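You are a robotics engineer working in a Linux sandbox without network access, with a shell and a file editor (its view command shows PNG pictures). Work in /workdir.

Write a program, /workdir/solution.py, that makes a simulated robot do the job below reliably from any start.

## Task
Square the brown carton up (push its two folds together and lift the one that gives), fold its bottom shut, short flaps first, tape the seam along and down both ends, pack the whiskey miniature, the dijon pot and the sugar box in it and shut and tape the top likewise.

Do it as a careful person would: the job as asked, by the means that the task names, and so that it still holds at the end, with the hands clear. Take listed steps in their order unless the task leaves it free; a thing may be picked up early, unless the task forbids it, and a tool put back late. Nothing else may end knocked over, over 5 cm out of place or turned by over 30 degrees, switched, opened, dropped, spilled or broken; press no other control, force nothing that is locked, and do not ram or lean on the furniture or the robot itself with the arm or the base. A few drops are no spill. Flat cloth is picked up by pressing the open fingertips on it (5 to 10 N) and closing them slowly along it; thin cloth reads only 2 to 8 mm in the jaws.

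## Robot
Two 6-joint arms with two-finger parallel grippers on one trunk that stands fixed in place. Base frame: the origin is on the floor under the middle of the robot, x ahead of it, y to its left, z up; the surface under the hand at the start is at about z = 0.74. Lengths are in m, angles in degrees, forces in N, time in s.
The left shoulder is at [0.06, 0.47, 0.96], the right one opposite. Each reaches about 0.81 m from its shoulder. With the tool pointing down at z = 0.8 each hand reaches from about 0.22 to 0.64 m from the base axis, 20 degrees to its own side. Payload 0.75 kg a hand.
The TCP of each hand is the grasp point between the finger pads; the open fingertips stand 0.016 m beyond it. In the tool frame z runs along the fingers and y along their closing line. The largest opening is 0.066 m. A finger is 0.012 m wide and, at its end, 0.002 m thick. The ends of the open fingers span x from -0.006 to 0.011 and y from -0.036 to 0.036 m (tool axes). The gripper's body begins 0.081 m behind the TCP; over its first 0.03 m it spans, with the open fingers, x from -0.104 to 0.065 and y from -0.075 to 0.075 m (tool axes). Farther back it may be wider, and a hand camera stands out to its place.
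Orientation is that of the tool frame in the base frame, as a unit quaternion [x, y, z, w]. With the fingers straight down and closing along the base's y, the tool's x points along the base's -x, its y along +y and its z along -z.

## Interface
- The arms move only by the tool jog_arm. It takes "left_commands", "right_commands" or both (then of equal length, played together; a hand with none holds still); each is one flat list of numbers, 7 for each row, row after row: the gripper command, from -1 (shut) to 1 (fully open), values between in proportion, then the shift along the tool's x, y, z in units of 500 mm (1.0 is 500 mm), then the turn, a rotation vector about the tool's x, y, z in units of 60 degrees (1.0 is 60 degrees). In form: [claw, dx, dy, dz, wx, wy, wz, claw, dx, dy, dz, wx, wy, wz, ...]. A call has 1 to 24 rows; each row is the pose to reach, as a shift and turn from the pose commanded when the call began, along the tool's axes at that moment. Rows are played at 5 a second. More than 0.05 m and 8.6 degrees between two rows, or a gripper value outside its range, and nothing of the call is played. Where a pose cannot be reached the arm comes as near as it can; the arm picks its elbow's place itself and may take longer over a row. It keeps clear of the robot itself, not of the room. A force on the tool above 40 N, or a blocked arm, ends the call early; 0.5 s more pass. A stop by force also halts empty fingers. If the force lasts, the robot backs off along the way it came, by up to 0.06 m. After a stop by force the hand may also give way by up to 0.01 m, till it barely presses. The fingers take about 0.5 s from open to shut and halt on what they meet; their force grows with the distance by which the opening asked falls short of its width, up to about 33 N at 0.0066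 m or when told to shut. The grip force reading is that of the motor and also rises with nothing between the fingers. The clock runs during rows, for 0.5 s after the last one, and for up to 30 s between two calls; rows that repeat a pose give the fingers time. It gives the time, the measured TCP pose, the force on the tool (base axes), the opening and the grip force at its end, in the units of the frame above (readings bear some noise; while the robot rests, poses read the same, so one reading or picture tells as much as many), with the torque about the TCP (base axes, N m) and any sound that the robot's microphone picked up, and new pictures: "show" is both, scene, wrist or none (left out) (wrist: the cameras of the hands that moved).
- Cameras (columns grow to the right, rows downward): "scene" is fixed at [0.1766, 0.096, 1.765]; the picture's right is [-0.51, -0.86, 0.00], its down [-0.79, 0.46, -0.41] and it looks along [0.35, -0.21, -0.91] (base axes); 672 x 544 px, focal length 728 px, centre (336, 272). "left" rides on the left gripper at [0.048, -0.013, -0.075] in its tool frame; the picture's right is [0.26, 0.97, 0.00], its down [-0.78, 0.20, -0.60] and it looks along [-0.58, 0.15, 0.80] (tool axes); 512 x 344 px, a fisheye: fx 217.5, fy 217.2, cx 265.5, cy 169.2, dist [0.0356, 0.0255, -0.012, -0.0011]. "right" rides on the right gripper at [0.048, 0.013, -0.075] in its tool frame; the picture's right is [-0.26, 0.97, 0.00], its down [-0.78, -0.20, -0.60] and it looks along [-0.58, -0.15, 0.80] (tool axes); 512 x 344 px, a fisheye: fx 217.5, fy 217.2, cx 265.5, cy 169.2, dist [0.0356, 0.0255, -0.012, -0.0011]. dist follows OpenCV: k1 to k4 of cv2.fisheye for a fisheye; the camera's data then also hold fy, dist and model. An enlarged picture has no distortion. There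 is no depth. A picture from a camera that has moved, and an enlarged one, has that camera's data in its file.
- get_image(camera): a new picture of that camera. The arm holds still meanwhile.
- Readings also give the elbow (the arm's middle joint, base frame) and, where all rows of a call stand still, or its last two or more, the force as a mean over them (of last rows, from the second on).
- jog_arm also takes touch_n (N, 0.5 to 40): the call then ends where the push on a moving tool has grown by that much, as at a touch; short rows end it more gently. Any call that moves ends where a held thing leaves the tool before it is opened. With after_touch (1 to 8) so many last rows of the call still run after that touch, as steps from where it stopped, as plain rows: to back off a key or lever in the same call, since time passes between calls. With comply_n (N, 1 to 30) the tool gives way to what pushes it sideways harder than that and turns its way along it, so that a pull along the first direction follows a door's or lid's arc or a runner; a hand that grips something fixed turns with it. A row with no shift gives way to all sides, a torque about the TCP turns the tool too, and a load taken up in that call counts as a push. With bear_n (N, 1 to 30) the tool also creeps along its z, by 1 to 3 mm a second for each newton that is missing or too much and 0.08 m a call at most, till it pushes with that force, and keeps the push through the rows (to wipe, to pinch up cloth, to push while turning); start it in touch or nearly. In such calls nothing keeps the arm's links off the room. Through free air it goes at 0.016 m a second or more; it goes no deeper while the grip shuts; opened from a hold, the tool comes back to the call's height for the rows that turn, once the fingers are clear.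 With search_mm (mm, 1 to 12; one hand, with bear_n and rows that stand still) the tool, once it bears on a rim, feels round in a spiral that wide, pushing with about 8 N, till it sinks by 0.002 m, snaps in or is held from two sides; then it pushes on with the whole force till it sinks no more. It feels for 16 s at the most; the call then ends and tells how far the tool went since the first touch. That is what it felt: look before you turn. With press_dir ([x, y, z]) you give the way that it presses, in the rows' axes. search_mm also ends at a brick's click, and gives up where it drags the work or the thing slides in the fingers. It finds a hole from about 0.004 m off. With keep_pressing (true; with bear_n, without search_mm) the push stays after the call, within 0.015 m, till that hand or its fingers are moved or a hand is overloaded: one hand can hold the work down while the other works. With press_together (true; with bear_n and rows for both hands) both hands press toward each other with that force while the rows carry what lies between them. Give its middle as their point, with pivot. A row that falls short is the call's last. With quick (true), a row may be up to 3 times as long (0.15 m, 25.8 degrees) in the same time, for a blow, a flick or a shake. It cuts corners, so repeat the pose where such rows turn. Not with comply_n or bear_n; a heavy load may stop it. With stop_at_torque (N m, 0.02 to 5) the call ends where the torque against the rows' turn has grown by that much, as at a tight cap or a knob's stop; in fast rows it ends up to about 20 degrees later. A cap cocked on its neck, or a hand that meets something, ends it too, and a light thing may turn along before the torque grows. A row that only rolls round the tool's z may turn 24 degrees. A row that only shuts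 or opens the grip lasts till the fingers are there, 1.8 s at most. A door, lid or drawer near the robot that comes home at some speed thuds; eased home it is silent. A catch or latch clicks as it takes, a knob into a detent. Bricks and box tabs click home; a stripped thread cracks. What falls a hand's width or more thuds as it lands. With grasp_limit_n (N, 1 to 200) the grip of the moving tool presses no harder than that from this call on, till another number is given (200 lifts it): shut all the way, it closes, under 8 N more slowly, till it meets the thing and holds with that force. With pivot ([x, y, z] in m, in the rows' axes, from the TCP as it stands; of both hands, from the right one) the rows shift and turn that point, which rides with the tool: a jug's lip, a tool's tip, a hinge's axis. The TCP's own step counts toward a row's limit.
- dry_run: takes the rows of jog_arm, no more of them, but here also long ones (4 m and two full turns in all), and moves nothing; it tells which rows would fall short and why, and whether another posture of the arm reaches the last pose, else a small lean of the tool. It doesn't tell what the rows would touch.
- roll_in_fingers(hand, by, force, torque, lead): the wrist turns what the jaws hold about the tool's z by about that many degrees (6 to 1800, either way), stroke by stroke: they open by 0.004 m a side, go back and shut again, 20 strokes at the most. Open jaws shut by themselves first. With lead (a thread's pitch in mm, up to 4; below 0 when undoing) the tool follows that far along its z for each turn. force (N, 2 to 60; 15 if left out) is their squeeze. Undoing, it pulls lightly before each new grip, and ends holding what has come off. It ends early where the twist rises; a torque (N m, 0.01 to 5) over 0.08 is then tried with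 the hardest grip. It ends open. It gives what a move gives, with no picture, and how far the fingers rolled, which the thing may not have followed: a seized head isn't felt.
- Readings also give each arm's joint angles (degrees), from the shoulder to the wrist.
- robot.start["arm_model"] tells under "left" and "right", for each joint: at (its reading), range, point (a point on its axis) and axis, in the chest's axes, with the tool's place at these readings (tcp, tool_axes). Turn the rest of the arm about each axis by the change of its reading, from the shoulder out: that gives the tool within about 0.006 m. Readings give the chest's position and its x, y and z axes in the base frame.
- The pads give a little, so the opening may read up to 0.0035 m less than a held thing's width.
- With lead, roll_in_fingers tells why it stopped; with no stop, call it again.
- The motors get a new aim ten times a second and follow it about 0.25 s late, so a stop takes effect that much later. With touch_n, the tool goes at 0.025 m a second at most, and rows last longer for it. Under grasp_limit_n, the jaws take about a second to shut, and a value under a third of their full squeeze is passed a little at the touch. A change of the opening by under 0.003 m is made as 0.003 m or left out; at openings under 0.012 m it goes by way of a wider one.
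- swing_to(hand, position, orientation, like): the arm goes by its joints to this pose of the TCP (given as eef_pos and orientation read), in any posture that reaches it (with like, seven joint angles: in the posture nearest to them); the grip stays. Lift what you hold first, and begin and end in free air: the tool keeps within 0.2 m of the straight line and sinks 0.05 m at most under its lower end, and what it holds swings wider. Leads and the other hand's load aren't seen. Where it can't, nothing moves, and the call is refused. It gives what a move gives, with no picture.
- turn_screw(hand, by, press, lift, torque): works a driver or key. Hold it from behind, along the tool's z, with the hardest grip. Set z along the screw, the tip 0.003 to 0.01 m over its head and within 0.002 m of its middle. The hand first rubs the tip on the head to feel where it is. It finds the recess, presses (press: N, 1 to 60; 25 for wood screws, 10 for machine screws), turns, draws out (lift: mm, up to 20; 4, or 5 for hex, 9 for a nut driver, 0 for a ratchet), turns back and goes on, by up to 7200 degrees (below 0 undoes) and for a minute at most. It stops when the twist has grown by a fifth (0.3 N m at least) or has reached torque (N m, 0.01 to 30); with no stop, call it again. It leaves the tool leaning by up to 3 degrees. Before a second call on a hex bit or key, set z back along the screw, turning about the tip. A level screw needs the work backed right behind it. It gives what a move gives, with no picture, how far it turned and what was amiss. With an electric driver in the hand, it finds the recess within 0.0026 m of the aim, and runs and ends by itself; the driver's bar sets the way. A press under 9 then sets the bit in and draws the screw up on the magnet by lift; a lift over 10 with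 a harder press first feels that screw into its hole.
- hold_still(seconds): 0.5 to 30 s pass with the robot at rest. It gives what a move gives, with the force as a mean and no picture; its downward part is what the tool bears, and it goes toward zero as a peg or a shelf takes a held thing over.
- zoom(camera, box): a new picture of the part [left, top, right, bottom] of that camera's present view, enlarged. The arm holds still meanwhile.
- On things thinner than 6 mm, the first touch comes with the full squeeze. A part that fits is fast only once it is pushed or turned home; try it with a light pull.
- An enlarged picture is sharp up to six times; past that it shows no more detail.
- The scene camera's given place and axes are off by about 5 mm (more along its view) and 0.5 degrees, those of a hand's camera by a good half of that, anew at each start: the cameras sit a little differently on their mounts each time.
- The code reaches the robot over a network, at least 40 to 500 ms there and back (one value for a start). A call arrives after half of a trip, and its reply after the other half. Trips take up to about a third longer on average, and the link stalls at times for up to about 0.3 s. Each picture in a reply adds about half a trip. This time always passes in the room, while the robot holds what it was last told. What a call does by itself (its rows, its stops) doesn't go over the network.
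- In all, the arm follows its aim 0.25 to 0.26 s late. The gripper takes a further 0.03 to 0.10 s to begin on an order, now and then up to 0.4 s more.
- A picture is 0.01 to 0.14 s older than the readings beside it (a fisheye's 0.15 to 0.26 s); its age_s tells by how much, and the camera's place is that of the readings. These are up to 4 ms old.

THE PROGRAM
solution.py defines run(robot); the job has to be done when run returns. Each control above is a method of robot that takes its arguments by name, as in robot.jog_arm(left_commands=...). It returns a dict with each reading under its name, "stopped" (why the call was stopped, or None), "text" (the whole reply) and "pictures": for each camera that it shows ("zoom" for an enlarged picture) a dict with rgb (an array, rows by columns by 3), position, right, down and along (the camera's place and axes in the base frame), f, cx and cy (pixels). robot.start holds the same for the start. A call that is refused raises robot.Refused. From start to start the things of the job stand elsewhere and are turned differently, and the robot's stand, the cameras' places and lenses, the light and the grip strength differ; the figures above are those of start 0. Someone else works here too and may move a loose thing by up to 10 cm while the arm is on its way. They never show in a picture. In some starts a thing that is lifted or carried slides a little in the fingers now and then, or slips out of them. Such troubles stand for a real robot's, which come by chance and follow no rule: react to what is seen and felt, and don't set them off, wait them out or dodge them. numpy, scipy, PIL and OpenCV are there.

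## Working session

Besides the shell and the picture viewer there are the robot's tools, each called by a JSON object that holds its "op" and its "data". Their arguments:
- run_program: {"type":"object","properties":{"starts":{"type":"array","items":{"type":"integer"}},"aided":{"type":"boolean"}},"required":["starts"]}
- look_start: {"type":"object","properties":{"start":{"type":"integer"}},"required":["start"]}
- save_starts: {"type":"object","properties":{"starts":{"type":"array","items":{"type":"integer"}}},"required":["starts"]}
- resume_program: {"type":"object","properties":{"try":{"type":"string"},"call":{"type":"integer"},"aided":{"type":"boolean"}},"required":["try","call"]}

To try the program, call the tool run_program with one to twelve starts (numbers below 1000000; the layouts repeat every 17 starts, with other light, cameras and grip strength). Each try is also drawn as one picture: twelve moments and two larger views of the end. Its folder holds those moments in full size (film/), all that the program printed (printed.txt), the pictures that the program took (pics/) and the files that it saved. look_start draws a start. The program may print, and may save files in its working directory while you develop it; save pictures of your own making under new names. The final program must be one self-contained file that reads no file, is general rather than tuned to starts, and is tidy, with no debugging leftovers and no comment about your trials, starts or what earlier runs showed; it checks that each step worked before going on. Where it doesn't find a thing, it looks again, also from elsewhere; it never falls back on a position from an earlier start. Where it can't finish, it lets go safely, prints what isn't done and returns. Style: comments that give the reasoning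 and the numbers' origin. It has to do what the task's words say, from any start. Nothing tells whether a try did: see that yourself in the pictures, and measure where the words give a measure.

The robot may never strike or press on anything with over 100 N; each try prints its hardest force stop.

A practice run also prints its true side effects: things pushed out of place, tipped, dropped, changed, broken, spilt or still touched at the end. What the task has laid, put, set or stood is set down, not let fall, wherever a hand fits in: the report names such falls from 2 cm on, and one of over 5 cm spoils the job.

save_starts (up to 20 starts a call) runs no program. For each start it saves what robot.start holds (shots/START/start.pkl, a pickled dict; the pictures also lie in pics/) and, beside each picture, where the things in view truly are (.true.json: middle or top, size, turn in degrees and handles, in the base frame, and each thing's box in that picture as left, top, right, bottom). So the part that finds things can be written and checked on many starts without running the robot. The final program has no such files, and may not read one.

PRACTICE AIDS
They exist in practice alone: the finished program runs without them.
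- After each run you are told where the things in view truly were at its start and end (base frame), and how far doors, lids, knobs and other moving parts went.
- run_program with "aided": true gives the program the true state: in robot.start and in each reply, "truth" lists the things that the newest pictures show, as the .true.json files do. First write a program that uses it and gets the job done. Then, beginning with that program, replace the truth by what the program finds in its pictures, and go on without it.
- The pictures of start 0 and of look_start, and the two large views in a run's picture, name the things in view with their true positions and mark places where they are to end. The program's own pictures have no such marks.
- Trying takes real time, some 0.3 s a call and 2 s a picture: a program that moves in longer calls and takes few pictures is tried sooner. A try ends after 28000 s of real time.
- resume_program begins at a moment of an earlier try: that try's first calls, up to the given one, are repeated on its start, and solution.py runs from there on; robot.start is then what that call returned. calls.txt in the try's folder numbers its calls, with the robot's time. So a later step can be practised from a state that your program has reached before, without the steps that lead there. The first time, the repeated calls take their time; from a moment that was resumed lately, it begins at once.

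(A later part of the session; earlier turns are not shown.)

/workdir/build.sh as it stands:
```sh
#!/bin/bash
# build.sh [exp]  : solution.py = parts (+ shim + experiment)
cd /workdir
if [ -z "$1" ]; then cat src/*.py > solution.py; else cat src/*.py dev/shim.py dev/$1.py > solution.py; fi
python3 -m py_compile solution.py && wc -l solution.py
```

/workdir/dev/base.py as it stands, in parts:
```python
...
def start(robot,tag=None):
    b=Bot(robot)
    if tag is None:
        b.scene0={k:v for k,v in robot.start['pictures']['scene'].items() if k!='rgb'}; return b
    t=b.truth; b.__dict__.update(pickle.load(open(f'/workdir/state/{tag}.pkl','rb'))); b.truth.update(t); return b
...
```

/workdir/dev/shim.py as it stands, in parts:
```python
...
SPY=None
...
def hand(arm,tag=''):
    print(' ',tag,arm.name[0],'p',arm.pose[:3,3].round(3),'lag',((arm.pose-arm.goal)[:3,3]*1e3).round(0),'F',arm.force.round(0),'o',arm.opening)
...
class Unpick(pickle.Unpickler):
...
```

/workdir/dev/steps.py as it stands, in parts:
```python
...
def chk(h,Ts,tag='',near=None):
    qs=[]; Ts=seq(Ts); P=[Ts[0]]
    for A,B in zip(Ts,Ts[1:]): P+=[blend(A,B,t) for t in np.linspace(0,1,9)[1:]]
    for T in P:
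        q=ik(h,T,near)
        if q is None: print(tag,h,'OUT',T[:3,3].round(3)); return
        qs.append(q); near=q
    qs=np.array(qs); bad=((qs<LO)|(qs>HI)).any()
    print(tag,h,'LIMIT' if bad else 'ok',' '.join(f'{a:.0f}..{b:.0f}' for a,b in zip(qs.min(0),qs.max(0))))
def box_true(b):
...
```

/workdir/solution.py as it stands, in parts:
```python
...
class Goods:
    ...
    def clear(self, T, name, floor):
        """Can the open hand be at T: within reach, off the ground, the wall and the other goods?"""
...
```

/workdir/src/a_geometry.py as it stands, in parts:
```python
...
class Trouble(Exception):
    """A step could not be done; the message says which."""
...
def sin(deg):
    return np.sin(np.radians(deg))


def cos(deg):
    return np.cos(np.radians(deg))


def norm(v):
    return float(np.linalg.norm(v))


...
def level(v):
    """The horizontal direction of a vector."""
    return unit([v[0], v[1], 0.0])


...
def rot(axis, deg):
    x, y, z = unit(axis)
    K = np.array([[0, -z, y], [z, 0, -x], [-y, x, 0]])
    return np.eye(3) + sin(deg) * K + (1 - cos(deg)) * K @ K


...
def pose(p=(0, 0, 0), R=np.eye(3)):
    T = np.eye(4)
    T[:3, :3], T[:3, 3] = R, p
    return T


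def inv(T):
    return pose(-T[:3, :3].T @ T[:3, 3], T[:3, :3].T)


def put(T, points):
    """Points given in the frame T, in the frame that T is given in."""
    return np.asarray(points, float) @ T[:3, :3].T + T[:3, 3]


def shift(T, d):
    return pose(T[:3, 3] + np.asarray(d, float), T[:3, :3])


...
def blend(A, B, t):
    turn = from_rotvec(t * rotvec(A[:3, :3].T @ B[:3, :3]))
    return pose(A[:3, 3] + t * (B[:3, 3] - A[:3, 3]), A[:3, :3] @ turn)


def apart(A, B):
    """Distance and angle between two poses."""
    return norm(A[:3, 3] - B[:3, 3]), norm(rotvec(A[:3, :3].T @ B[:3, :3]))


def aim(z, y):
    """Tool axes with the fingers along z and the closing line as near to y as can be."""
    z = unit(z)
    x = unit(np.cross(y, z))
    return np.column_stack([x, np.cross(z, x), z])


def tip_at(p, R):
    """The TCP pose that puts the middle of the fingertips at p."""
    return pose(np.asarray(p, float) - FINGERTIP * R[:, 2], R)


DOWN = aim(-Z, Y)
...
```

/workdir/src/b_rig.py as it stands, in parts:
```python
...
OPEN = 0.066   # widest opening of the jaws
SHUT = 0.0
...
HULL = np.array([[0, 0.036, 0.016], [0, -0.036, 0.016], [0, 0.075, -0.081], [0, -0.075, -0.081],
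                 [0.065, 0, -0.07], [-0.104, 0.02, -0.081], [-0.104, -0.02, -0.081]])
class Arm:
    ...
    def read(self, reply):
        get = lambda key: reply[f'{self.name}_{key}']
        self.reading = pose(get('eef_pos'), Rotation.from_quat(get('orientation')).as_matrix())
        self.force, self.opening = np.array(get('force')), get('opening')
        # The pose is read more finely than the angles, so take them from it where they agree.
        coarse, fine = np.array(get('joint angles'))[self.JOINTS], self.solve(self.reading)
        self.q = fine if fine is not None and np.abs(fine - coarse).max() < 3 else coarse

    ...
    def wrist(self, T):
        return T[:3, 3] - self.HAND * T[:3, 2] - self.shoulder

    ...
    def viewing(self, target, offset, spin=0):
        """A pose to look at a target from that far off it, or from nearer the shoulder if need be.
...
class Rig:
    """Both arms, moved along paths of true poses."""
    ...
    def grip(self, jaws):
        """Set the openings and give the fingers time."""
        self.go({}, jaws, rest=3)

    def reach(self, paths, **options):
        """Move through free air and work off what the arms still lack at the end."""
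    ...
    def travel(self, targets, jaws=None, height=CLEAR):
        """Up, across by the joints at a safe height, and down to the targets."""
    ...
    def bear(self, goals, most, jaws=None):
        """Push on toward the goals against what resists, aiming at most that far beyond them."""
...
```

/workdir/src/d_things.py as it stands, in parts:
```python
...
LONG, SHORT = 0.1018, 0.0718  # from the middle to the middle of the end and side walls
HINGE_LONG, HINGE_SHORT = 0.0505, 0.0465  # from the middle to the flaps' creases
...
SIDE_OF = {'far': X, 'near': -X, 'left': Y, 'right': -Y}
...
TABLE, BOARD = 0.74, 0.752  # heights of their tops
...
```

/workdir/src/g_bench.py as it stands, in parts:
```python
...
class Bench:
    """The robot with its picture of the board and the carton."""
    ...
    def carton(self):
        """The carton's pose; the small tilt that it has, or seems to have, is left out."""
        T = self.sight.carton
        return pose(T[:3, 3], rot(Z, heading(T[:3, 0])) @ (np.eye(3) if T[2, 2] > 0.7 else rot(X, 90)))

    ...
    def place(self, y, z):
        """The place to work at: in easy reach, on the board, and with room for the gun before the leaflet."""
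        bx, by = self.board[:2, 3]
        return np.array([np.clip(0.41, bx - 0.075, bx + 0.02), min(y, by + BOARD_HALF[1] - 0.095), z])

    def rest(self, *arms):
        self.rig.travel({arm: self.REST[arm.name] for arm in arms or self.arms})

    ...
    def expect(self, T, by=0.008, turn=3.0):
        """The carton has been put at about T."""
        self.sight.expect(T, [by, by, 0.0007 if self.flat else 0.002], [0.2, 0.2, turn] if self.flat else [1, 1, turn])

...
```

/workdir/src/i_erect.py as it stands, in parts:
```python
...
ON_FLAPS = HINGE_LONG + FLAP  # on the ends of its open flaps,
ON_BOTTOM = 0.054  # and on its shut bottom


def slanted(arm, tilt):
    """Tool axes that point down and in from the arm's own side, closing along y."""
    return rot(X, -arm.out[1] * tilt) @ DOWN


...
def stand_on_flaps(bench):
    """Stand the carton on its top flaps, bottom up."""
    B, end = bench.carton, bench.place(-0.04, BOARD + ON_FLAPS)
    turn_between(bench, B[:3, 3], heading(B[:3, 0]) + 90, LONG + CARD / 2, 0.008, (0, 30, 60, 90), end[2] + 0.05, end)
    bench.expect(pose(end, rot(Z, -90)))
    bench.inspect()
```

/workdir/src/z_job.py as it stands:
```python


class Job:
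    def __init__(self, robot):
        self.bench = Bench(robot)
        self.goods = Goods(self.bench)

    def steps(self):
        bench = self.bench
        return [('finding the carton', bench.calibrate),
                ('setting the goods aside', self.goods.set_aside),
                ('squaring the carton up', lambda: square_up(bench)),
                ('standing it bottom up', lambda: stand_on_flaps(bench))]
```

View /workdir/runs/059_start17/film.png

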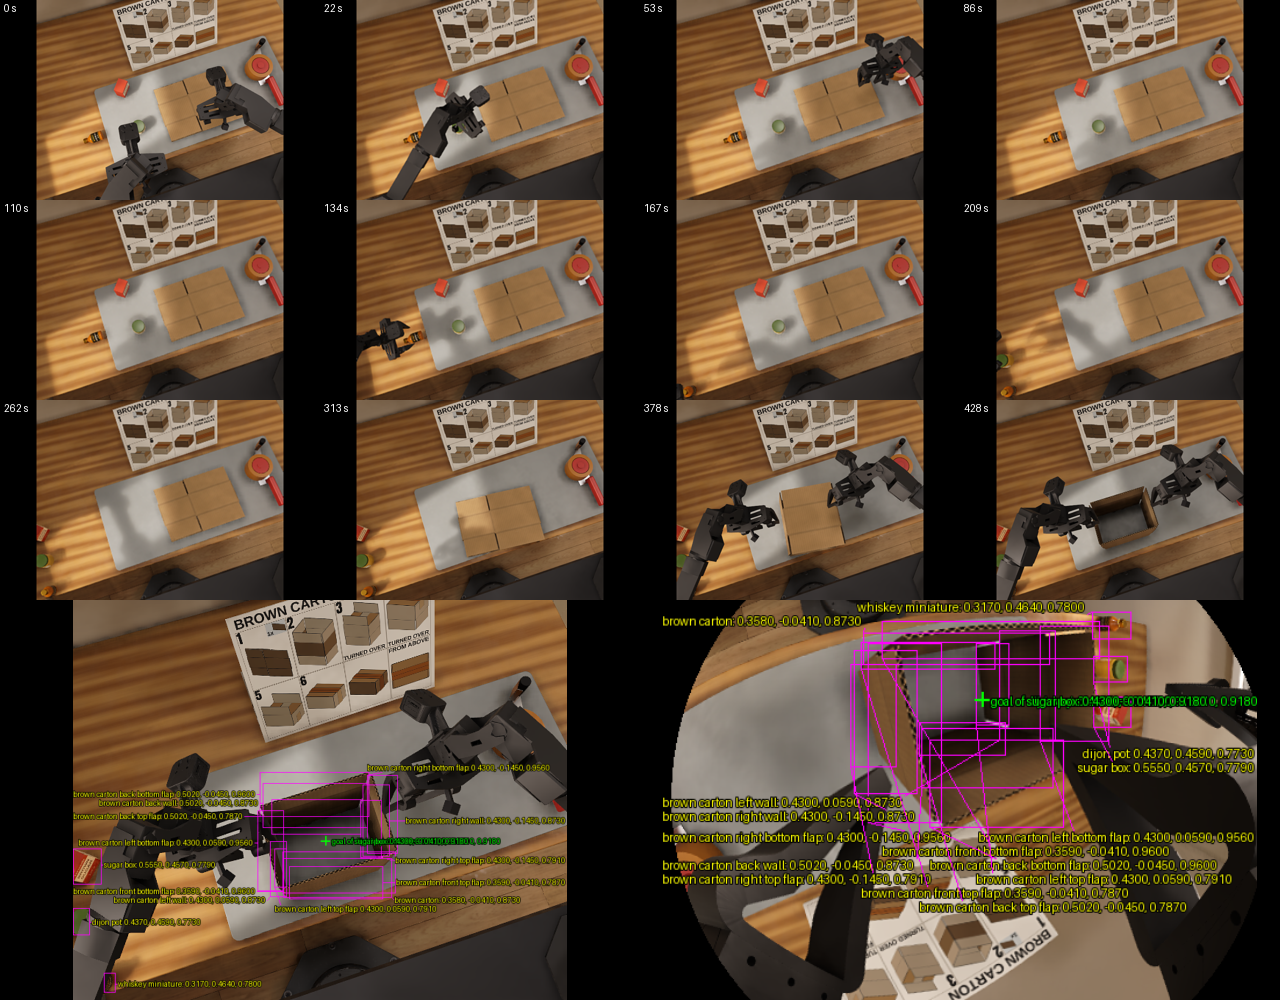

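```bash
cd /workdir && cat dev/vt.py dev/t2.py mont.py; for r in 032 049; do echo "=== $r"; awk '/^def run/{p=1} p' runs/${r}_start5/solution.py | tail -30; tail -24 runs/${r}_start5/printed.txt | cut -c1-170; done
```

```text
import json,time,sys,glob,pickle
from PIL import Image
for f in sorted(glob.glob('/workdir/src/[a-h]_*.py')): exec(compile(open(f).read(),f,'exec'))
np.set_printoptions(precision=4,suppress=True,linewidth=170)
def loadpic(f):
    p={k:(np.array(v) if isinstance(v,list) else v) for k,v in json.load(open(f.replace('.png','.json'))).items()}
    p['rgb']=np.array(Image.open(f).convert('RGB')); return p
def loadtrue(f):
    return {t['name'].replace('brown carton ',''):t for t in json.load(open(f.replace('.png','.true.json')))['things']}
def dots(im,px,col=(0,255,0),r=1):
    for u in px: cv2.circle(im,(int(round(u[0])),int(round(u[1]))),r,col,-1)
def sheet(ims,cols,w,out='/workdir/v/a.png'):
    ims=[cv2.resize(i,(w,int(i.shape[0]*w/i.shape[1])),interpolation=cv2.INTER_AREA) for i in ims]
    h=max(i.shape[0] for i in ims); W=np.zeros((h*((len(ims)+cols-1)//cols),w*cols,3),np.uint8)
    for k,i in enumerate(ims): W[h*(k//cols):h*(k//cols)+i.shape[0],w*(k%cols):w*(k%cols+1)]=i
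    Image.fromarray(W).save(out)
def surveys(): return [pickle.load(open(f,'rb')) for f in sorted(glob.glob('/workdir/state/survey/*.pkl'))]
exec(open('/workdir/dev/vt.py').read())
class FakeRobot: pass
def replay(s):
    r=FakeRobot(); r.start={**s['start'],'pictures':{'scene':s['shots'][0]['pic']}}
    rig=Rig(r); S=Sight(rig)
    def pic(sh):
        return S.corrected({'camera':sh['cam'],'raw':sh['pic'],'q':sh['q'],'reading':sh['reading']})
    return S,pic
def flat_true(T):
    a,b=np.array(T['left wall']['centre']),np.array(T['back wall']['centre']); c=b+(a-b)*0.07/0.17
    return pose([*c[:2],BOARD],rot(Z,heading(a-b)-90))
if __name__=='__main__':
  out=[]
  for s in surveys():
    S,pic=replay(s); p=pic(s['shots'][0]); T=s['truth']; t0=time.time()
    B,sb=find_rectangle(p,BOARD,BOARD_HALF,'grey','brown',range(-6,7,2)); F,sf=find_rectangle(p,BOARD+0.008,(0.121,FOLD),'brown','grey',range(-45,46,3))
    Ft=flat_true(T); err=lambda F: f"{(1000*(F[:3,3]-Ft[:3,3])).round(1)} {heading(F[:3,0])-heading(Ft[:3,0]):.1f}"
    0 and print('board',(B[:2,3]-T['grey packing board']['centre'][:2]).round(3),round(sb,2),'flat',err(F),round(sf,2),round(time.time()-t0,1))
    S.expect(shift(F,-0.008*Z),[0.015,0.015,0.0007],[0.2,0.2,2.5]); qs=[]
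    for sh in s['shots']:
        if sh['tag'] in('scene','flat'):
            if sh['cam']!='scene' and len(qs) in (1,2,5,6): S.learn_mount(pic(sh))
            r=S.learn(pic(sh),lambda _:flat_panels()); qs.append(f"{S.quality:.2f}{'' if r else '!'}")
    print('   ',' '.join(qs),err(S.carton),S.arms['left'].offset.round(1),S.arms['right'].offset.round(1),(S.mount['left'][:3,3]*1e3).round(1),(S.mount['right'][:3,3]*1e3).round(1))
    out.append((S.mount,{k:a.offset for k,a in S.arms.items()},B))
  pickle.dump(out,open('/workdir/state/cal.pkl','wb'))
#!/usr/bin/env python3
"""mont.py out cols width files... : montage"""
import sys
from PIL import Image, ImageDraw
import os
out,cols,w=sys.argv[1],int(sys.argv[2]),int(sys.argv[3]); fs=sys.argv[4:]
ims=[Image.open(f).convert('RGB') for f in fs]
ims=[i.resize((w,int(i.height*w/i.width)),Image.LANCZOS) for i in ims]
h=max(i.height for i in ims); rows=(len(ims)+cols-1)//cols
W=Image.new('RGB',(w*cols,h*rows))
for k,(i,f) in enumerate(zip(ims,fs)):
    d=ImageDraw.Draw(i); d.rectangle([0,0,7*len(os.path.basename(f)),12],fill=(0,0,0)); d.text((1,0),os.path.basename(f),fill=(255,255,0))
    W.paste(i,(w*(k%cols),h*(k//cols)))
W.save(out)
=== 032
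def run(robot):
    b=start(robot,'short')
    yaw_true(b,[0.41,-0.04])
    B=box_true(b)
    F=lambda h,a,off=0.006: flap_pose(B,toward(B[:3,1],-SGN[h]*Y),0.0718,0.051,a,off)
    b.by(right=[0,-0.08,0.0])
    for h in SIDES: chk(h,[b.want[h],F(h,0,0.04),F(h,45),F(h,90),F(h,135)],near=b.q(h))
    b.go(**{h:F(h,0,0.04) for h in SIDES},gl=-1,gr=-1)
    b.reach(**{h:F(h,0,0.012) for h in SIDES})
    for top in (90,105,120):
        b.go(**{h:[F(h,a) for a in range(0,top+1,5)] for h in SIDES},step=0.008,show='both'); print(top,b.angles(),b.force('left').round(0),b.force('right').round(0))
        b.go(**{h:[F(h,a) for a in range(top,5,-10)] for h in SIDES},step=0.015,show='wrist'); print('   free',b.angles(),box_true(b)[:3,3])
    b.look('both')
    b.save('long')
 right ok 19..56 14..44 28..108 0..85 53..107 46..146
backB=-1 backT=1 backW=93 frontB=1 frontT=-1 leftB=68 leftW=87 rightB=65 rightT=-0 rightW=87 [[-1.     0.     0.     0.405]
 [ 0.     1.    -0.    -0.047]
 [ 0.     0.    -1.     0.873]
 [ 0.     0.     0.     1.   ]]
 left ok 12..46 13..34 76..108 32..90 44..71 59..119
 right ok 17..38 14..23 73..116 -0..85 46..90 38..104
  stopped: row 19 (right hand): the arm was blocked (hand on something outside); the 
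90 backB=3 backT=0 backW=91 frontB=4 frontT=1 leftB=68 leftT=0 leftW=89 rightB=66 rightW=89 [ 7. -3.  2.] [ 5. -0.  2.]
  stopped: row 7 (left hand): the force on the tool passed its limit at 40 N (the rea
   free backB=2 backT=0 backW=90 frontB=2 frontT=1 leftB=68 leftT=0 leftW=90 rightB=65 rightW=90 [ 0.4025 -0.0455  0.8755]
  stopped: row 12 (right hand): the arm was blocked (hand on something outside); the 
105 backB=3 backT=0 backW=91 frontB=4 frontT=1 leftB=68 leftW=89 rightB=66 rightW=89 [ 8. -2.  2.] [6. 2. 2.]
  stopped: row 7 (left hand): the force on the tool passed its limit at 40 N (the rea
   free backB=2 backT=1 backW=92 frontB=2 frontT=1 leftB=68 leftW=88 rightB=65 rightW=88 [ 0.381 -0.045  0.876]
120 backB=2 backW=90 frontB=7 frontT=1 leftB=68 leftW=90 rightB=65 rightT=-0 rightW=90 [ 1. -2.  3.] [ 6. -3. 25.]
   free backB=2 backT=2 backW=90 frontB=1 frontT=1 leftB=68 leftW=90 rightB=65 rightW=90 [ 0.293  -0.072   0.8725]
SAVED long call 120 t 244.0
=== 049
def run(robot):
    b=start(robot,'packed')
    close_true(b)
    b.save('closed')
6 backT=-39 frontT=-44 leftT=58 rightT=50 [ 0.404 -0.016  0.806] yaw -8.8 tilt 0.6
8 backT=-39 frontT=-44 leftT=88 rightT=93 [ 0.404 -0.015  0.806] yaw -9.0 tilt 0.6
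down backT=-39 frontT=-44 leftT=95 rightT=93 [ 0.407 -0.013  0.806] yaw -11.3 tilt 1.1
 r p=[ 0.325 -0.002  0.872] e=[ 1.  9. 23.] F=[-2. -3. 26.] o=0.0408
0.045 backT=-39 frontT=-44 leftT=96 rightT=93 [ 0.408 -0.012  0.806] yaw -11.6 tilt 0.6
0.03 backT=-39 frontT=-44 leftT=97 rightT=93 [ 0.408 -0.012  0.806] yaw -11.6 tilt 1.1
0.02 backT=-39 frontT=-44 leftT=98 rightT=93 [ 0.408 -0.012  0.806] yaw -11.6 tilt 1.1
0.014 backT=-39 frontT=-44 leftT=98 rightT=93 [ 0.409 -0.012  0.806] yaw -11.9 tilt 1.1
free backT=-39 frontT=-44 leftT=59 rightT=93 [ 0.41  -0.007  0.806] yaw -9.0 tilt 1.1
  >> ['left hand out of reach, approached as far as the arm can: row 15 (row 15: joint 6 at its end (1 is at the shoulder); short by 0.004 m and 8.0 degrees)']
  >> ['left hand out of reach, approached as far as the arm can: row 1 (row 1: joint 6 at its end (1 is at the shoulder); short by 0.003 m and 5.0 degrees)']
  >> ['left hand out of reach, approached as far as the arm can: row 1 (row 1: joint 6 at its end (1 is at the shoulder); short by 0.002 m and 5.0 degrees)']
4 backT=-39 frontT=-44 leftT=59 rightT=93 [ 0.41  -0.007  0.806] yaw -9.0 tilt 0.6
  >> ['left hand out of reach, approached as far as the arm can: row 1 (row 1: joint 6 at its end (1 is at the shoulder); short by 0.005 m and 5.0 degrees)']
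6 backT=-39 frontT=-44 leftT=59 rightT=93 [ 0.41  -0.007  0.806] yaw -9.0 tilt 0.6
  >> ['left hand out of reach, approached as far as the arm can: row 1 (row 1: joint 6 at its end (1 is at the shoulder); short by 0.008 m and 5.0 degrees)']
9 backT=-39 frontT=-44 leftT=59 rightT=93 [ 0.41  -0.007  0.806] yaw -9.0 tilt 0.6
r off backT=-39 frontT=-44 leftT=59 rightT=55 [ 0.406 -0.015  0.806] yaw -5.1 tilt 1.1
4 backT=-39 frontT=-24 leftT=59 rightT=55 [0.422 0.014 0.806] yaw 9.6 tilt 1.1
6 backT=-39 frontT=-24 leftT=59 rightT=55 [0.415 0.05  0.806] yaw 7.3 tilt 1.1
9 backT=-39 frontT=-28 leftT=59 rightT=55 [0.415 0.05  0.805] yaw 7.5 tilt 1.1
  >> ['left hand out of reach, approached as far as the arm can: row 1 (row 1: joint 6 at its end (1 is at the shoulder); short by 0.008 m and 5.0 degrees)']
free backT=-39 frontT=-28 leftT=59 rightT=55 [0.415 0.05  0.806] yaw 7.5 tilt 1.1
SAVED closed call 347 t 678.4
```

```bash
cd /workdir && ls -ld --time-style=full-iso runs/05* | awk '{print $7,$9}'; for r in runs/055_start3*; do tail -1 $r/calls.txt | cut -c1-80; done; python3 - <<'E'
import json,glob
rows=[]
for s in range(17):
    f=glob.glob(f'/workdir/shots/{s}/pics/*scene.true.json') or glob.glob(f'/workdir/shots/{s}/*scene.true.json')
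    T={}
    for g in glob.glob(f'/workdir/shots/{s}/**/*.true.json',recursive=True):
        T.update({t['name']:t for t in json.load(open(g))['things']})
    b=T['grey packing board']; g=T.get('red tape gun')
    print(s,b['centre'][:2],b.get('yaw'),g and g['centre'][:2],g and g.get('yaw'),[k for k in T if 'carton' not in k and k not in('grey packing board','red tape gun','whiskey miniature','dijon pot','sugar box')])
E
```

```text
03:18:04.796340453 runs/050_start5
03:20:06.008346248 runs/051_start5
03:26:30.964364651 runs/052_start5
03:39:31.852401983 runs/054_start17
03:41:34.232407833 runs/055_start19
03:41:45.524408373 runs/055_start21
03:41:18.536407083 runs/055_start23
03:41:34.328407838 runs/055_start24
03:41:31.424407699 runs/055_start26
03:41:30.288407645 runs/055_start27
03:41:42.840408245 runs/055_start29
03:41:04.900406431 runs/055_start30
03:40:32.528586698 runs/055_start31
03:41:25.484407415 runs/055_start33
03:42:48.184411368 runs/056_start31
03:52:28.708439121 runs/057_start24
03:52:44.732439887 runs/057_start27
03:57:25.708453320 runs/058_start23
04:17:41.812511457 runs/059_start17
67 87.6 s get_image
1 5.7 s jog_arm
84 126.4 s get_image
0 [0.502, -0.222] -89.0 None None []
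1 [0.447, -0.165] -90.0 [0.446, -0.48] 0.0 []
2 [0.347, -0.157] -90.0 None None []
3 [0.456, -0.164] -90.0 [0.456, -0.479] 0.0 []
4 [0.397, -0.115] -90.0 [0.396, -0.43] 0.0 []
5 [0.497, -0.1] -90.0 None None []
6 [0.352, -0.238] -91.0 [0.346, -0.553] -1.0 []
7 [0.397, -0.265] -90.0 [0.396, -0.58] 0.0 []
8 [0.347, -0.265] -90.0 [0.346, -0.58] 0.0 []
9 [0.453, -0.227] -90.0 [0.451, -0.542] 0.0 []
10 [0.452, -0.224] -91.0 None None []
11 [0.35, -0.21] -90.0 [0.348, -0.524] 0.0 []
12 [0.497, -0.215] -90.0 [0.496, -0.53] 0.0 []
13 [0.5, -0.172] -90.0 None None []
14 [0.349, -0.31] -89.0 [0.352, -0.625] 1.0 []
15 [0.395, -0.184] -90.0 [0.394, -0.499] 0.0 []
16 [0.347, -0.265] -90.0 [0.346, -0.58] 0.0 []
```

```bash
cd /workdir && cat > src/j_flaps.py <<'E'


# ---------------------------------------------------------------------------
# Folding the flaps. A crease springs back by about 11 degrees and 0.4 of the
# rest, and it is stiff against the carton's weight: each push needs a second
# hand against it.
# ---------------------------------------------------------------------------

FLAT_ENOUGH = 80  # a short flap that stands higher jams the long ones


def crease(bench, side):
    """The middle of an upper flap's crease, and the direction out of its wall."""
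    B = bench.carton
    out = B[:3, :3] @ SIDE_OF[side]
    half, high = (LONG, HINGE_SHORT) if side in ('far', 'near') else (SHORT, HINGE_LONG)
    return B[:3, 3] + half * out + high * Z, out


def sweep(start, end):
    """A fingertip's way, as (outward, up) from the crease, from behind a flap at one angle to another."""
    angles = np.linspace(max(start - 30, -88), end, 10)
    radii = np.interp(angles, [-88, -30], [0.09, 0.053])
    return np.column_stack([-radii * sin(angles), radii * cos(angles)])


def straddling(bench, arm, side, place, width, tilt, lean=0):
    """The open hand across a crease, its inner fingertip at place.

    tilt brings the wrist outward; lean brings it along the crease, toward the shoulder.
    """
    point, out = crease(bench, side)
    along = np.cross(Z, out) * np.sign(np.cross(Z, out) @ (arm.shoulder - point))
    tilted = rot(np.cross(Z, out), tilt)
    R = tilted @ rot(np.cross(Z, along), lean) @ aim(-Z, np.cross(along, Z))
    return tip_at(point + place[0] * out + place[1] * Z + tilted @ out * width / 2, R)


def pushing(bench, arm, place, along=0.0):
    """Shut fingers at place by the long flap on the arm's side; they steepen as it comes down."""
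    point, out = crease(bench, arm.name)
    tilt = np.interp(np.degrees(np.arctan2(-place[0], place[1])), [0, 45, 90], [62, 52, 42])
    R = bench.carton[:3, :3]
    return tip_at(point + place[0] * out + place[1] * Z + along * R[:, 0], R @ slanted(arm, tilt))


def follow(bench, paths, jaws):
    """Go to where the paths begin, and slowly along them."""
    bench.rig.travel({arm: path[0] for arm, path in paths.items()}, jaws, bench.carton[2, 3] + 0.14)
    bench.rig.go(paths, step=0.008)


def pinch(bench, sides, gap, tilt, lean=0):
    """Squeeze folded short flaps against the inside of their walls, so that they stay level.

    Fingertips 21 mm under the crease and 15 mm apart bend a flap to about 152 degrees.
    """
    def at(arm, width, up=-0.021):
        outer = np.interp(width, [gap, OPEN], [0.003, 0.009])
        return straddling(bench, arm, sides[arm], (outer - width * cos(tilt), up + width * sin(tilt) / 2),
                          width, tilt, lean)

    rig = bench.rig
    rig.bear({arm: at(arm, OPEN) for arm in sides}, 0.02)
    extra = {arm: (arm.goal - at(arm, OPEN))[2, 3] * Z for arm in sides}
    widths = np.linspace(OPEN, gap, 11)
    rig.go({arm: [shift(at(arm, w), extra[arm]) for w in widths] for arm in sides}, dict.fromkeys(sides, widths), rest=3)
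    widths = np.linspace(gap, 0.05, 5)
    rig.go({arm: [at(arm, w) for w in widths] for arm in sides}, dict.fromkeys(sides, widths), rest=1)
    rig.go({arm: at(arm, 0.05, 0.045) for arm in sides}, step=0.012)
    bench.upper.update(dict.fromkeys(sides.values(), 88.0))


def fold_bottom_ends(bench):
    """Fold both short flaps of the bottom; the carton stands with one toward each hand."""
    sides = {bench.right: 'far', bench.left: 'near'}
    for gap in (0.015, 0.014, 0.0125):
        follow(bench, {arm: [straddling(bench, arm, side, p, OPEN, 12) for p in sweep(bench.upper[side], 85)]
                       for arm, side in sides.items()}, dict.fromkeys(sides, OPEN))
        pinch(bench, sides, gap, 12)
        bench.inspect()
        sides = {arm: side for arm, side in sides.items() if bench.upper[side] < FLAT_ENOUGH}
        if not sides:
            return
    raise Trouble('a short flap does not stay down')


def take_by_flap(bench, arm, end):
    """Grip the upright long flap that is to end on the arm's side, and slide the carton to the pose end."""
    rig, B = bench.rig, bench.carton
    point, out = crease(bench, arm.name)
    G = inv(B) @ pose(point + 0.045 * Z, B[:3, :3] @ DOWN)
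    rig.travel({arm: shift(B @ G, 0.055 * Z)}, {arm: 0.05}, B[2, 3] + 0.135)
    rig.reach({arm: B @ G})
    rig.grip({arm: SHUT})
    rig.go({arm: [shift(blend(B, end, t) @ G, 0.002 * Z) for t in np.linspace(0, 1, 7)]}, step=0.012)
    rig.reach({arm: end @ G})
    bench.expect(end)


def turn_lengthwise(bench):
    """The gun rolls toward the robot, so the seam has to point at it."""
    for _ in range(3):
        end = pose(bench.place(WORK_Y, bench.carton[2, 3]))
        take_by_flap(bench, bench.right, end)
        bench.rig.grip({bench.right: 0.04})
        bench.inspect()
        if bench.is_at(end):
            return
    raise Trouble('the carton does not turn')


def fold_sides(bench):
    """Fold both long flaps at once. They spring back to about 50 degrees, which locks the short ones."""
    for _ in range(3):
        paths = {arm: [pushing(bench, arm, p) for p in sweep(bench.upper[arm.name], 98)] for arm in bench.arms}
        follow(bench, paths, dict.fromkeys(paths, SHUT))
        bench.rig.go({arm: [pushing(bench, arm, p) for p in sweep(50, 85)[::-1]] for arm in paths}, step=0.015)
        bench.upper.update(far=88.0, near=88.0, left=48.0, right=48.0)
        bench.inspect()
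        if min(bench.upper['left'], bench.upper['right']) > 35:
            return
    raise Trouble('the long flaps do not fold')
E
python3 - <<'E'
import re
s=open('/workdir/src/g_bench.py').read()
s=s.replace('''    def rest(self, *arms):''','''    def is_at(self, T):
        distance, angle = apart(self.carton, T)
        return distance < 0.02 and angle < 7

    def rest(self, *arms):''')
open('/workdir/src/g_bench.py','w').write(s)
s=open('/workdir/src/i_erect.py').read()
s=s.replace('''ON_BOTTOM = 0.054  # and on its shut bottom
''','''ON_BOTTOM = 0.054  # and on its shut bottom
WORK_Y = -0.05     # here both hands reach all of it, the right one with the gun too
''').replace("bench.place(-0.04, BOARD + ON_FLAPS)","bench.place(WORK_Y, BOARD + ON_FLAPS)")
open('/workdir/src/i_erect.py','w').write(s)
s=open('/workdir/src/z_job.py').read()
s=s.replace('''lambda: stand_on_flaps(bench))]''','''lambda: stand_on_flaps(bench)),
                ("folding the bottom's short flaps", lambda: fold_bottom_ends(bench)),
                ('turning it lengthwise', lambda: turn_lengthwise(bench)),
                ("folding the bottom's long flaps", lambda: fold_sides(bench))]''')
open('/workdir/src/z_job.py','w').write(s)
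E
cat > dev/fake.py <<'E'
"""kinematic dry run of steps: no robot, no vision"""
import glob,pickle,sys
for f in sorted(glob.glob('/workdir/src/*.py')): exec(compile(open(f).read(),f,'exec'))
np.set_printoptions(precision=3,suppress=True,linewidth=170)
START=pickle.load(open('/workdir/shots/1/start.pkl','rb'))
class FR: start=START
LOG=[]
def go(self,paths,jaws=None,step=0.028,turn=5.5,rest=0,touch=None):
    rows=self.rows(paths,jaws or {},step,turn,rest)
    for arm,made in rows.items():
        for r in made: LOG.append((arm.name,r.goal_q,norm(arm.wrist(r.goal)),r.goal,min((r.goal_q-arm.low).min(),(arm.high-r.goal_q).min())))
        arm.goal,arm.goal_q,arm.drag,arm.command,arm.jaws=made[-1]; arm.q=arm.goal_q; arm.opening=arm.jaws
    return bool(touch)
Rig.go=go
def inspect(self,*arms):
    arms=arms or self.arms; middle=self.carton[:3,3]+0.03*Z
    n=len(LOG); self.rig.travel({arm:arm.viewing(middle,0.16*arm.out-0.05*X+0.25*Z) for arm in arms},dict.fromkeys(arms,OPEN)); del LOG[n:]
    return []
Bench.inspect=inspect
def make(bx,by):
    b=Bench(FR); b.board=pose([bx,by,BOARD]); b.flat=False; return b
def report(tag):
    out=tag
    for h in ('left','right'):
        L=[l for l in LOG if l[0]==h]
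        if not L: continue
        q=np.array([l[1] for l in L]); k=max(L,key=lambda l:l[2])
        out+=f"\n   {h[0]} reach {k[2]:.3f} at {k[3][:3,3].round(2)} margin {min(l[4] for l in L):.0f} q "+' '.join(f'{a:.0f}..{b:.0f}' for a,b in zip(q.min(0),q.max(0)))+f" low {min(put(l[3],HULL)[:,2].min() for l in L):.3f}"
    print(out); LOG.clear()
def do(tag,f):
    try: f()
    except Trouble as e: tag+=' TROUBLE '+str(e)
    report(tag)
E
cat > dev/t12.py <<'E'
exec(open('/workdir/dev/fake.py').read())
for bx,by in ((0.347,-0.31),(0.502,-0.1)):
    b=make(bx,by); print(bx,b.left.low,b.left.high); b.sight.carton=pose(b.place(WORK_Y,BOARD+ON_FLAPS),rot(Z,-90)); b.inspect()
    do('ends',lambda:fold_bottom_ends(b)); do('turn',lambda:turn_lengthwise(b)); do('sides',lambda:fold_sides(b))
E
python3 dev/t12.py
```

```text
0.347 [-175. -104.    2. -175. -105. -175.] [175.  70. 178. 175. 126. 175.]
ends
   l reach 0.542 at [0.37 0.04 0.98] margin 38 q 44..52 16..32 64..84 8..26 65..81 35..51 low 0.892
   r reach 0.480 at [ 0.36 -0.16  1.09] margin 47 q 33..44 3..18 86..101 9..29 58..79 22..41 low 0.892
turn
   r reach 0.549 at [ 0.3  -0.05  1.02] margin 24 q 33..61 3..26 61..86 0..29 79..94 22..151 low 0.953
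sides
   l reach 0.530 at [0.36 0.06 1.09] margin 42 q 37..49 8..28 69..109 26..82 40..78 -20..35 low 0.893
   r reach 0.480 at [ 0.36 -0.16  1.09] margin 47 q 23..40 -1..16 86..120 29..79 42..79 -27..22 low 0.893
0.502 [-175. -104.    2. -175. -105. -175.] [175.  70. 178. 175. 126. 175.]
ends
   l reach 0.578 at [0.43 0.04 0.98] margin 29 q 39..47 26..41 46..70 8..27 72..88 33..47 low 0.892
   r reach 0.521 at [ 0.42 -0.16  1.09] margin 42 q 28..39 13..26 72..88 10..30 64..84 20..37 low 0.892
turn
   r reach 0.577 at [ 0.36 -0.05  1.02] margin 27 q 28..55 13..34 46..72 -0..30 84..99 20..145 low 0.953
sides
   l reach 0.568 at [0.42 0.06 1.09] margin 34 q 32..44 17..36 52..96 27..76 47..85 -15..33 low 0.893
   r reach 0.521 at [ 0.42 -0.16  1.09] margin 42 q 20..35 9..24 72..107 30..74 48..84 -23..20 low 0.893
```

```bash
cd /workdir && ./build.sh go
```

```text
1644 solution.py
```

{"op": "resume_program", "data": {"try": "059_start17", "call": 258, "aided": true}}

```text
start 17: the program crashed; ended at 428 s after 0 calls; force stops 0; side effects: none; picture: runs/060_start17/film.png
truly, at the start (base frame, m): whiskey miniature middle [0.468, 0.252, 0.759], turned 3.0 degrees; brown carton inside top [0.43, -0.153, 0.825], turned -89.0 degrees; dijon pot middle [0.45, 0.055, 0.785], turned -140.0 degrees; sugar box middle [0.632, 0.076, 0.791], turned 143.0 degrees; brown carton front bottom flap middle [0.389, -0.154, 0.754], turned to 0.0 degrees (shut 90.0, open 0.0); brown carton left bottom flap middle [0.392, -0.124, 0.76], turned to 0.0 degrees (shut 90.0, open 0.0); brown carton back bottom flap middle [0.392, -0.294, 0.763], turned to 0.0 degrees (shut 90.0, open 0.0); brown carton left wall middle [0.474, -0.122, 0.76], turned to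 2.0 degrees (shut 90.0, open 0.0); brown carton back wall middle [0.478, -0.292, 0.763], turned to 178.0 degrees (shut 90.0, open 0.0); grey packing board middle [0.502, -0.222, 0.746], turned -89.0 degrees; brown carton left top flap middle [0.557, -0.121, 0.76], turned to 0.0 degrees (shut 90.0, open 0.0); brown carton front top flap middle [0.561, -0.151, 0.754], turned to 0.0 degrees (shut 90.0, open 0.0); brown carton back top flap middle [0.564, -0.291, 0.763], turned to 0.0 degrees (shut 90.0, open 0.0); red tape gun middle [0.507, -0.537, 0.781], turned 1.0 degrees
truly, at the end (base frame, m): brown carton middle [0.358, -0.041, 0.873], turned -90.0 degrees; whiskey miniature middle [0.317, 0.464, 0.78], turned -11.0 degrees; brown carton inside top [0.43, -0.041, 0.918], turned -90.0 degrees; dijon pot middle [0.437, 0.459, 0.773], turned -140.0 degrees; sugar box middle [0.555, 0.457, 0.779], turned 140.0 degrees; brown carton left bottom flap middle [0.43, 0.059, 0.956], turned to 0.0 degrees (shut 90.0, open 0.0); brown carton right bottom flap middle [0.43, -0.145, 0.956], turned to 0.0 degrees (shut 90.0, open 0.0); brown carton front bottom flap middle [0.359, -0.041, 0.96], turned to 0.4 degrees (shut 90.0, open 0.0); brown carton back bottom flap middle [0.502, -0.045, 0.96], turned to 0.0 degrees (shut 90.0, open 0.0); brown carton left wall middle [0.43, 0.059, 0.873], turned to 88.6 degrees (shut 90.0, open 0.0); brown carton right wall middle [0.43, -0.145, 0.873], turned to 88.6 degrees (shut 90.0, open 0.0); brown carton back wall middle [0.502, -0.045, 0.873], turned to 91.4 degrees (shut 90.0, open 0.0); brown carton left top flap middle [0.43, 0.059, 0.791], turned to 0.0 degrees (shut 90.0, open 0.0); brown carton right top flap middle [0.43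, -0.145, 0.791], turned to -0.0 degrees (shut 90.0, open 0.0); brown carton front top flap middle [0.359, -0.041, 0.787], turned to 0.3 degrees (shut 90.0, open 0.0); brown carton back top flap middle [0.502, -0.045, 0.787], turned to 0.0 degrees (shut 90.0, open 0.0)
truly, parts that move: brown carton front bottom flap turns from 90 (shut) to 0 (open) degrees: 0 at the start, 0 to 0.4 on the way, 0.4 at the end; brown carton left bottom flap turns from 90 (shut) to 0 (open) degrees: 0 at the start, 0 to 0 on the way, 0 at the end; brown carton back bottom flap turns from 90 (shut) to 0 (open) degrees: 0 at the start, 0 to 0 on the way, 0 at the end; brown carton left wall turns from 90 (shut) to 0 (open) degrees: 2 at the start, 2 to 135 on the way, 88.6 at the end; brown carton back wall turns from 90 (shut) to 0 (open) degrees: 178 at the start, 45 to 178 on the way, 91.4 at the end; brown carton left top flap turns from 90 (shut) to 0 (open) degrees: 0 at the start, 0 to 0 on the way, 0 at the end; brown carton front top flap turns from 90 (shut) to 0 (open) degrees: 0 at the start, 0 to 0.3 on the way, 0.3 at the end; brown carton back top flap turns from 90 (shut) to 0 (open) degrees: 0 at the start, 0 to 0 on the way, 0 at the end
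Traceback (most recent call last):
  File "solution.py", line 1644, in run
    drive(robot)
    ~~~~~^^^^^^^
  File "solution.py", line 1633, in drive
    JOB,first,SPY.n=Unpick(open(key(robot.start),'rb')).load()
                           ~~~~^^^^^^^^^^^^^^^^^^^^^^^
FileNotFoundError: [Errno 2] No such file or directory: '/workdir/state/job/428.3_0.4185_-0.1546.pkl'
```

```bash
cd /workdir && ls state/job; tail -3 runs/059_start17/calls.txt; sed -n '66,70p;166,169p' runs/059_start17/calls.txt
```

```text
106.1_0.2833_-0.7246.pkl
269.0_0.5485_-0.7238.pkl
384.1_0.4284_-0.1535.pkl
428.3_0.4184_-0.1545.pkl
256 421.3 s get_image
257 421.6 s get_image
258 428.3 s hold_still
66 103.4 s jog_arm
67 103.6 s get_image
68 106.1 s hold_still
69 107.0 s jog_arm
70 108.0 s jog_arm
166 265.8 s get_image
167 269.0 s hold_still
168 270.1 s jog_arm
169 273.1 s jog_arm
```

```bash
cd /workdir && python3 - <<'E'
s=open('dev/shim.py').read()
s=s.replace("""        JOB,first,SPY.n=Unpick(open(key(robot.start),'rb')).load()""","""        nums=lambda f:np.array([float(v) for v in os.path.basename(f)[:-4].split('_')])
        f=min(os.listdir('/workdir/state/job'),key=lambda f:(np.abs(nums(f)-nums(key(robot.start)))*[1,300,300]).sum())
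        JOB,first,SPY.n=Unpick(open('/workdir/state/job/'+f,'rb')).load()""")
open('dev/shim.py','w').write(s)
E
./build.sh go
```

```text
1646 solution.py
```

{"op": "resume_program", "data": {"try": "059_start17", "call": 258, "aided": true}}

```text
start 17: the program ran to its end; ended at 526 s after 59 calls; force stops 0; side effects: none; picture: runs/061_start17/film.png
truly, at the start (base frame, m): whiskey miniature middle [0.468, 0.252, 0.759], turned 3.0 degrees; brown carton inside top [0.43, -0.153, 0.825], turned -89.0 degrees; dijon pot middle [0.45, 0.055, 0.785], turned -140.0 degrees; sugar box middle [0.632, 0.076, 0.791], turned 143.0 degrees; brown carton front bottom flap middle [0.389, -0.154, 0.754], turned to 0.0 degrees (shut 90.0, open 0.0); brown carton left bottom flap middle [0.392, -0.124, 0.76], turned to 0.0 degrees (shut 90.0, open 0.0); brown carton back bottom flap middle [0.392, -0.294, 0.763], turned to 0.0 degrees (shut 90.0, open 0.0); brown carton left wall middle [0.474, -0.122, 0.76], turned to 2.0 degrees (shut 90.0, open 0.0); brown carton back wall middle [0.478, -0.292, 0.763], turned to 178.0 degrees (shut 90.0, open 0.0); grey packing board middle [0.502, -0.222, 0.746], turned -89.0 degrees; brown carton left top flap middle [0.557, -0.121, 0.76], turned to 0.0 degrees (shut 90.0, open 0.0); brown carton front top flap middle [0.561, -0.151, 0.754], turned to 0.0 degrees (shut 90.0, open 0.0); brown carton back top flap middle [0.564, -0.291, 0.763], turned to 0.0 degrees (shut 90.0, open 0.0); red tape gun middle [0.507, -0.537, 0.781], turned 1.0 degrees
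truly, at the end (base frame, m): brown carton middle [0.424, -0.124, 0.873], turned 0.0 degrees; whiskey miniature middle [0.317, 0.464, 0.78], turned -11.0 degrees; brown carton inside top [0.425, -0.052, 0.918], turned 0.0 degrees; dijon pot middle [0.437, 0.459, 0.773], turned -140.0 degrees; sugar box middle [0.555, 0.457, 0.779], turned 140.0 degrees; brown carton back bottom flap middle [0.43, -0.004, 0.951], turned to 41.9 degrees (shut 90.0, open 0.0); brown carton front bottom flap middle [0.425, -0.099, 0.949], turned to 45.3 degrees (shut 90.0, open 0.0); brown carton left bottom flap middle [0.361, -0.054, 0.921], turned to 88.4 degrees (shut 90.0, open 0.0); brown carton right bottom flap middle [0.494, -0.051, 0.921], turned to 88.3 degrees (shut 90.0, open 0.0); brown carton back wall middle [0.431, 0.019, 0.873], turned to 92.4 degrees (shut 90.0, open 0.0); brown carton left wall middle [0.326, -0.052, 0.873], turned to 87.6 degrees (shut 90.0, open 0.0); brown carton back top flap middle [0.431, 0.019, 0.787], turned to 0.5 degrees (shut 90.0, open 0.0); brown carton front top flap middle [0.424, -0.124, 0.787], turned to 0.8 degrees (shut 90.0, open 0.0); brown carton left top flap middle [0.326, -0.052, 0.791], turned to 0.0 degrees (shut 90.0, open 0.0); grey packing board middle [0.502, -0.222, 0.746], turned -89.0 degrees
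truly, parts that move: brown carton front bottom flap turns from 90 (shut) to 0 (open) degrees: 0 at the start, -0.1 to 90.3 on the way, 45.3 at the end; brown carton left bottom flap turns from 90 (shut) to 0 (open) degrees: 0 at the start, 0 to 153.8 on the way, 88.4 at the end; brown carton back bottom flap turns from 90 (shut) to 0 (open) degrees: 0 at the start, 0 to 84.7 on the way, 41.9 at the end; brown carton left wall turns from 90 (shut) to 0 (open) degrees: 2 at the start, 2 to 90.1 on the way, 87.6 at the end; brown carton back wall turns from 90 (shut) to 0 (open) degrees: 178 at the start, 89.9 to 178 on the way, 92.4 at the end; brown carton left top flap turns from 90 (shut) to 0 (open) degrees: 0 at the start, 0 to 0 on the way, 0 at the end; brown carton front top flap turns from 90 (shut) to 0 (open) degrees: 0 at the start, 0 to 3.8 on the way, 0.8 at the end; brown carton back top flap turns from 90 (shut) to 0 (open) degrees: 0 at the start, -0.6 to 1.2 on the way, 0.5 at the end
  [stop] 269 stopped in row 12 (left hand): the held thing left the tool; the commanded pose is now the measured one
  [stop] 270 stopped in row 2 (right hand): the held thing left the tool; the commanded pose is now the measured one
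  inspect l0.72 r0.75 s0.90 skew 0 [90, 87, 0, 0] # 281 true [ 0.431 -0.042  0.873] yaw 88.9 err [-3.  2.  1.] 0.2 backB=0 backT=0 backW=90 frontB=0 frontT=1 leftB=87 leftT=0 leftW=90 rightB=87 rightT=-0 rightW=90
DONE 4 folding the bottom's s #282 t=466 real 31
  inspect l0.81 r0.84 s0.84 skew 2 [90, 81, 0, 0] # 298 true [ 0.433 -0.053  0.873] yaw -0.6 err [-3.  3.  0.] 0.2 backB=0 backT=1 backW=93 frontB=-0 frontT=0 leftB=87 leftT=0 leftW=87 rightB=87 rightW=87
DONE 5 turning it lengthwise #299 t=497 real 23
  inspect l0.79 r0.79 s0.88 skew 3 [90, 90, 42, 45] # 316 true [ 0.428 -0.052  0.873] yaw -2.8 err [-3.  3.  0.] 2.7 backB=42 backT=0 backW=92 frontB=45 frontT=1 leftB=88 leftT=0 leftW=88 rightB=88
DONE 6 folding the bottom's l #317 t=526 real 22
```

```bash
cd /workdir && grep -n "def gun_true" -A22 dev/base.py; python3 - <<'E'
import json,glob
for g in glob.glob('/workdir/shots/1/**/*scene.true.json',recursive=True):
    for t in json.load(open(g))['things']:
        if 'gun' in t['name']: print(t)
E
ls runs/042_start5/pics | tail -8; ls runs/037_start5/pics
```

```text
211:def gun_true(b,h='right',P=False):
212-    """roller frame in the world from the truth: x to the nose, y to the blade side, z along the roller"""
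213-    t=b.fresh.get('red tape gun')
214-    if t is None: return None
215-    c=np.array(t['centre']); d=c-np.array(t['handles'][0]); y=b.at(h)[:3,1]
216-    if y@d<0: y=-y
217-    n=unit(np.cross(d,y)); ex=rot(n,-np.degrees(np.arctan2(0.017,0.094)))@unit(d); R=np.column_stack([ex,np.cross(n,ex),n])
218-    G=pose(c+R@[0.1425,-0.0515,0],R)
219-    if P: print('   roller',G[:3,3].round(3),'nose',ex.round(2),'in tool',(inv(b.at(h))@G)[:3,3].round(3))
220-    return G
{'name': 'red tape gun', 'centre': [0.446, -0.48, 0.781], 'size': [0.307, 0.125, 0.058], 'yaw': 0.0, 'tilt': 0, 'foot_top_z': [0.752, 0.81], 'handles': [[0.352, -0.497, 0.781]], 'box': [592, 163, 672, 323]}
265_right.json
265_right.png
268_zoom.json
268_zoom.png
269_left.json
269_left.png
270_zoom.json
270_zoom.png
221_right.json
221_right.png
221_scene.json
221_scene.png
223_left.json
223_left.png
223_right.json
223_right.png
226_right.json
226_right.png
227_right.json
227_right.png
228_right.json
228_right.png
228_scene.json
228_scene.png
229_right.json
229_right.png
229_scene.json
229_scene.png
230_right.json
230_right.png
230_scene.json
230_scene.png
231_right.json
231_right.png
231_scene.json
231_scene.png
232_zoom.json
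232_zoom.png
```

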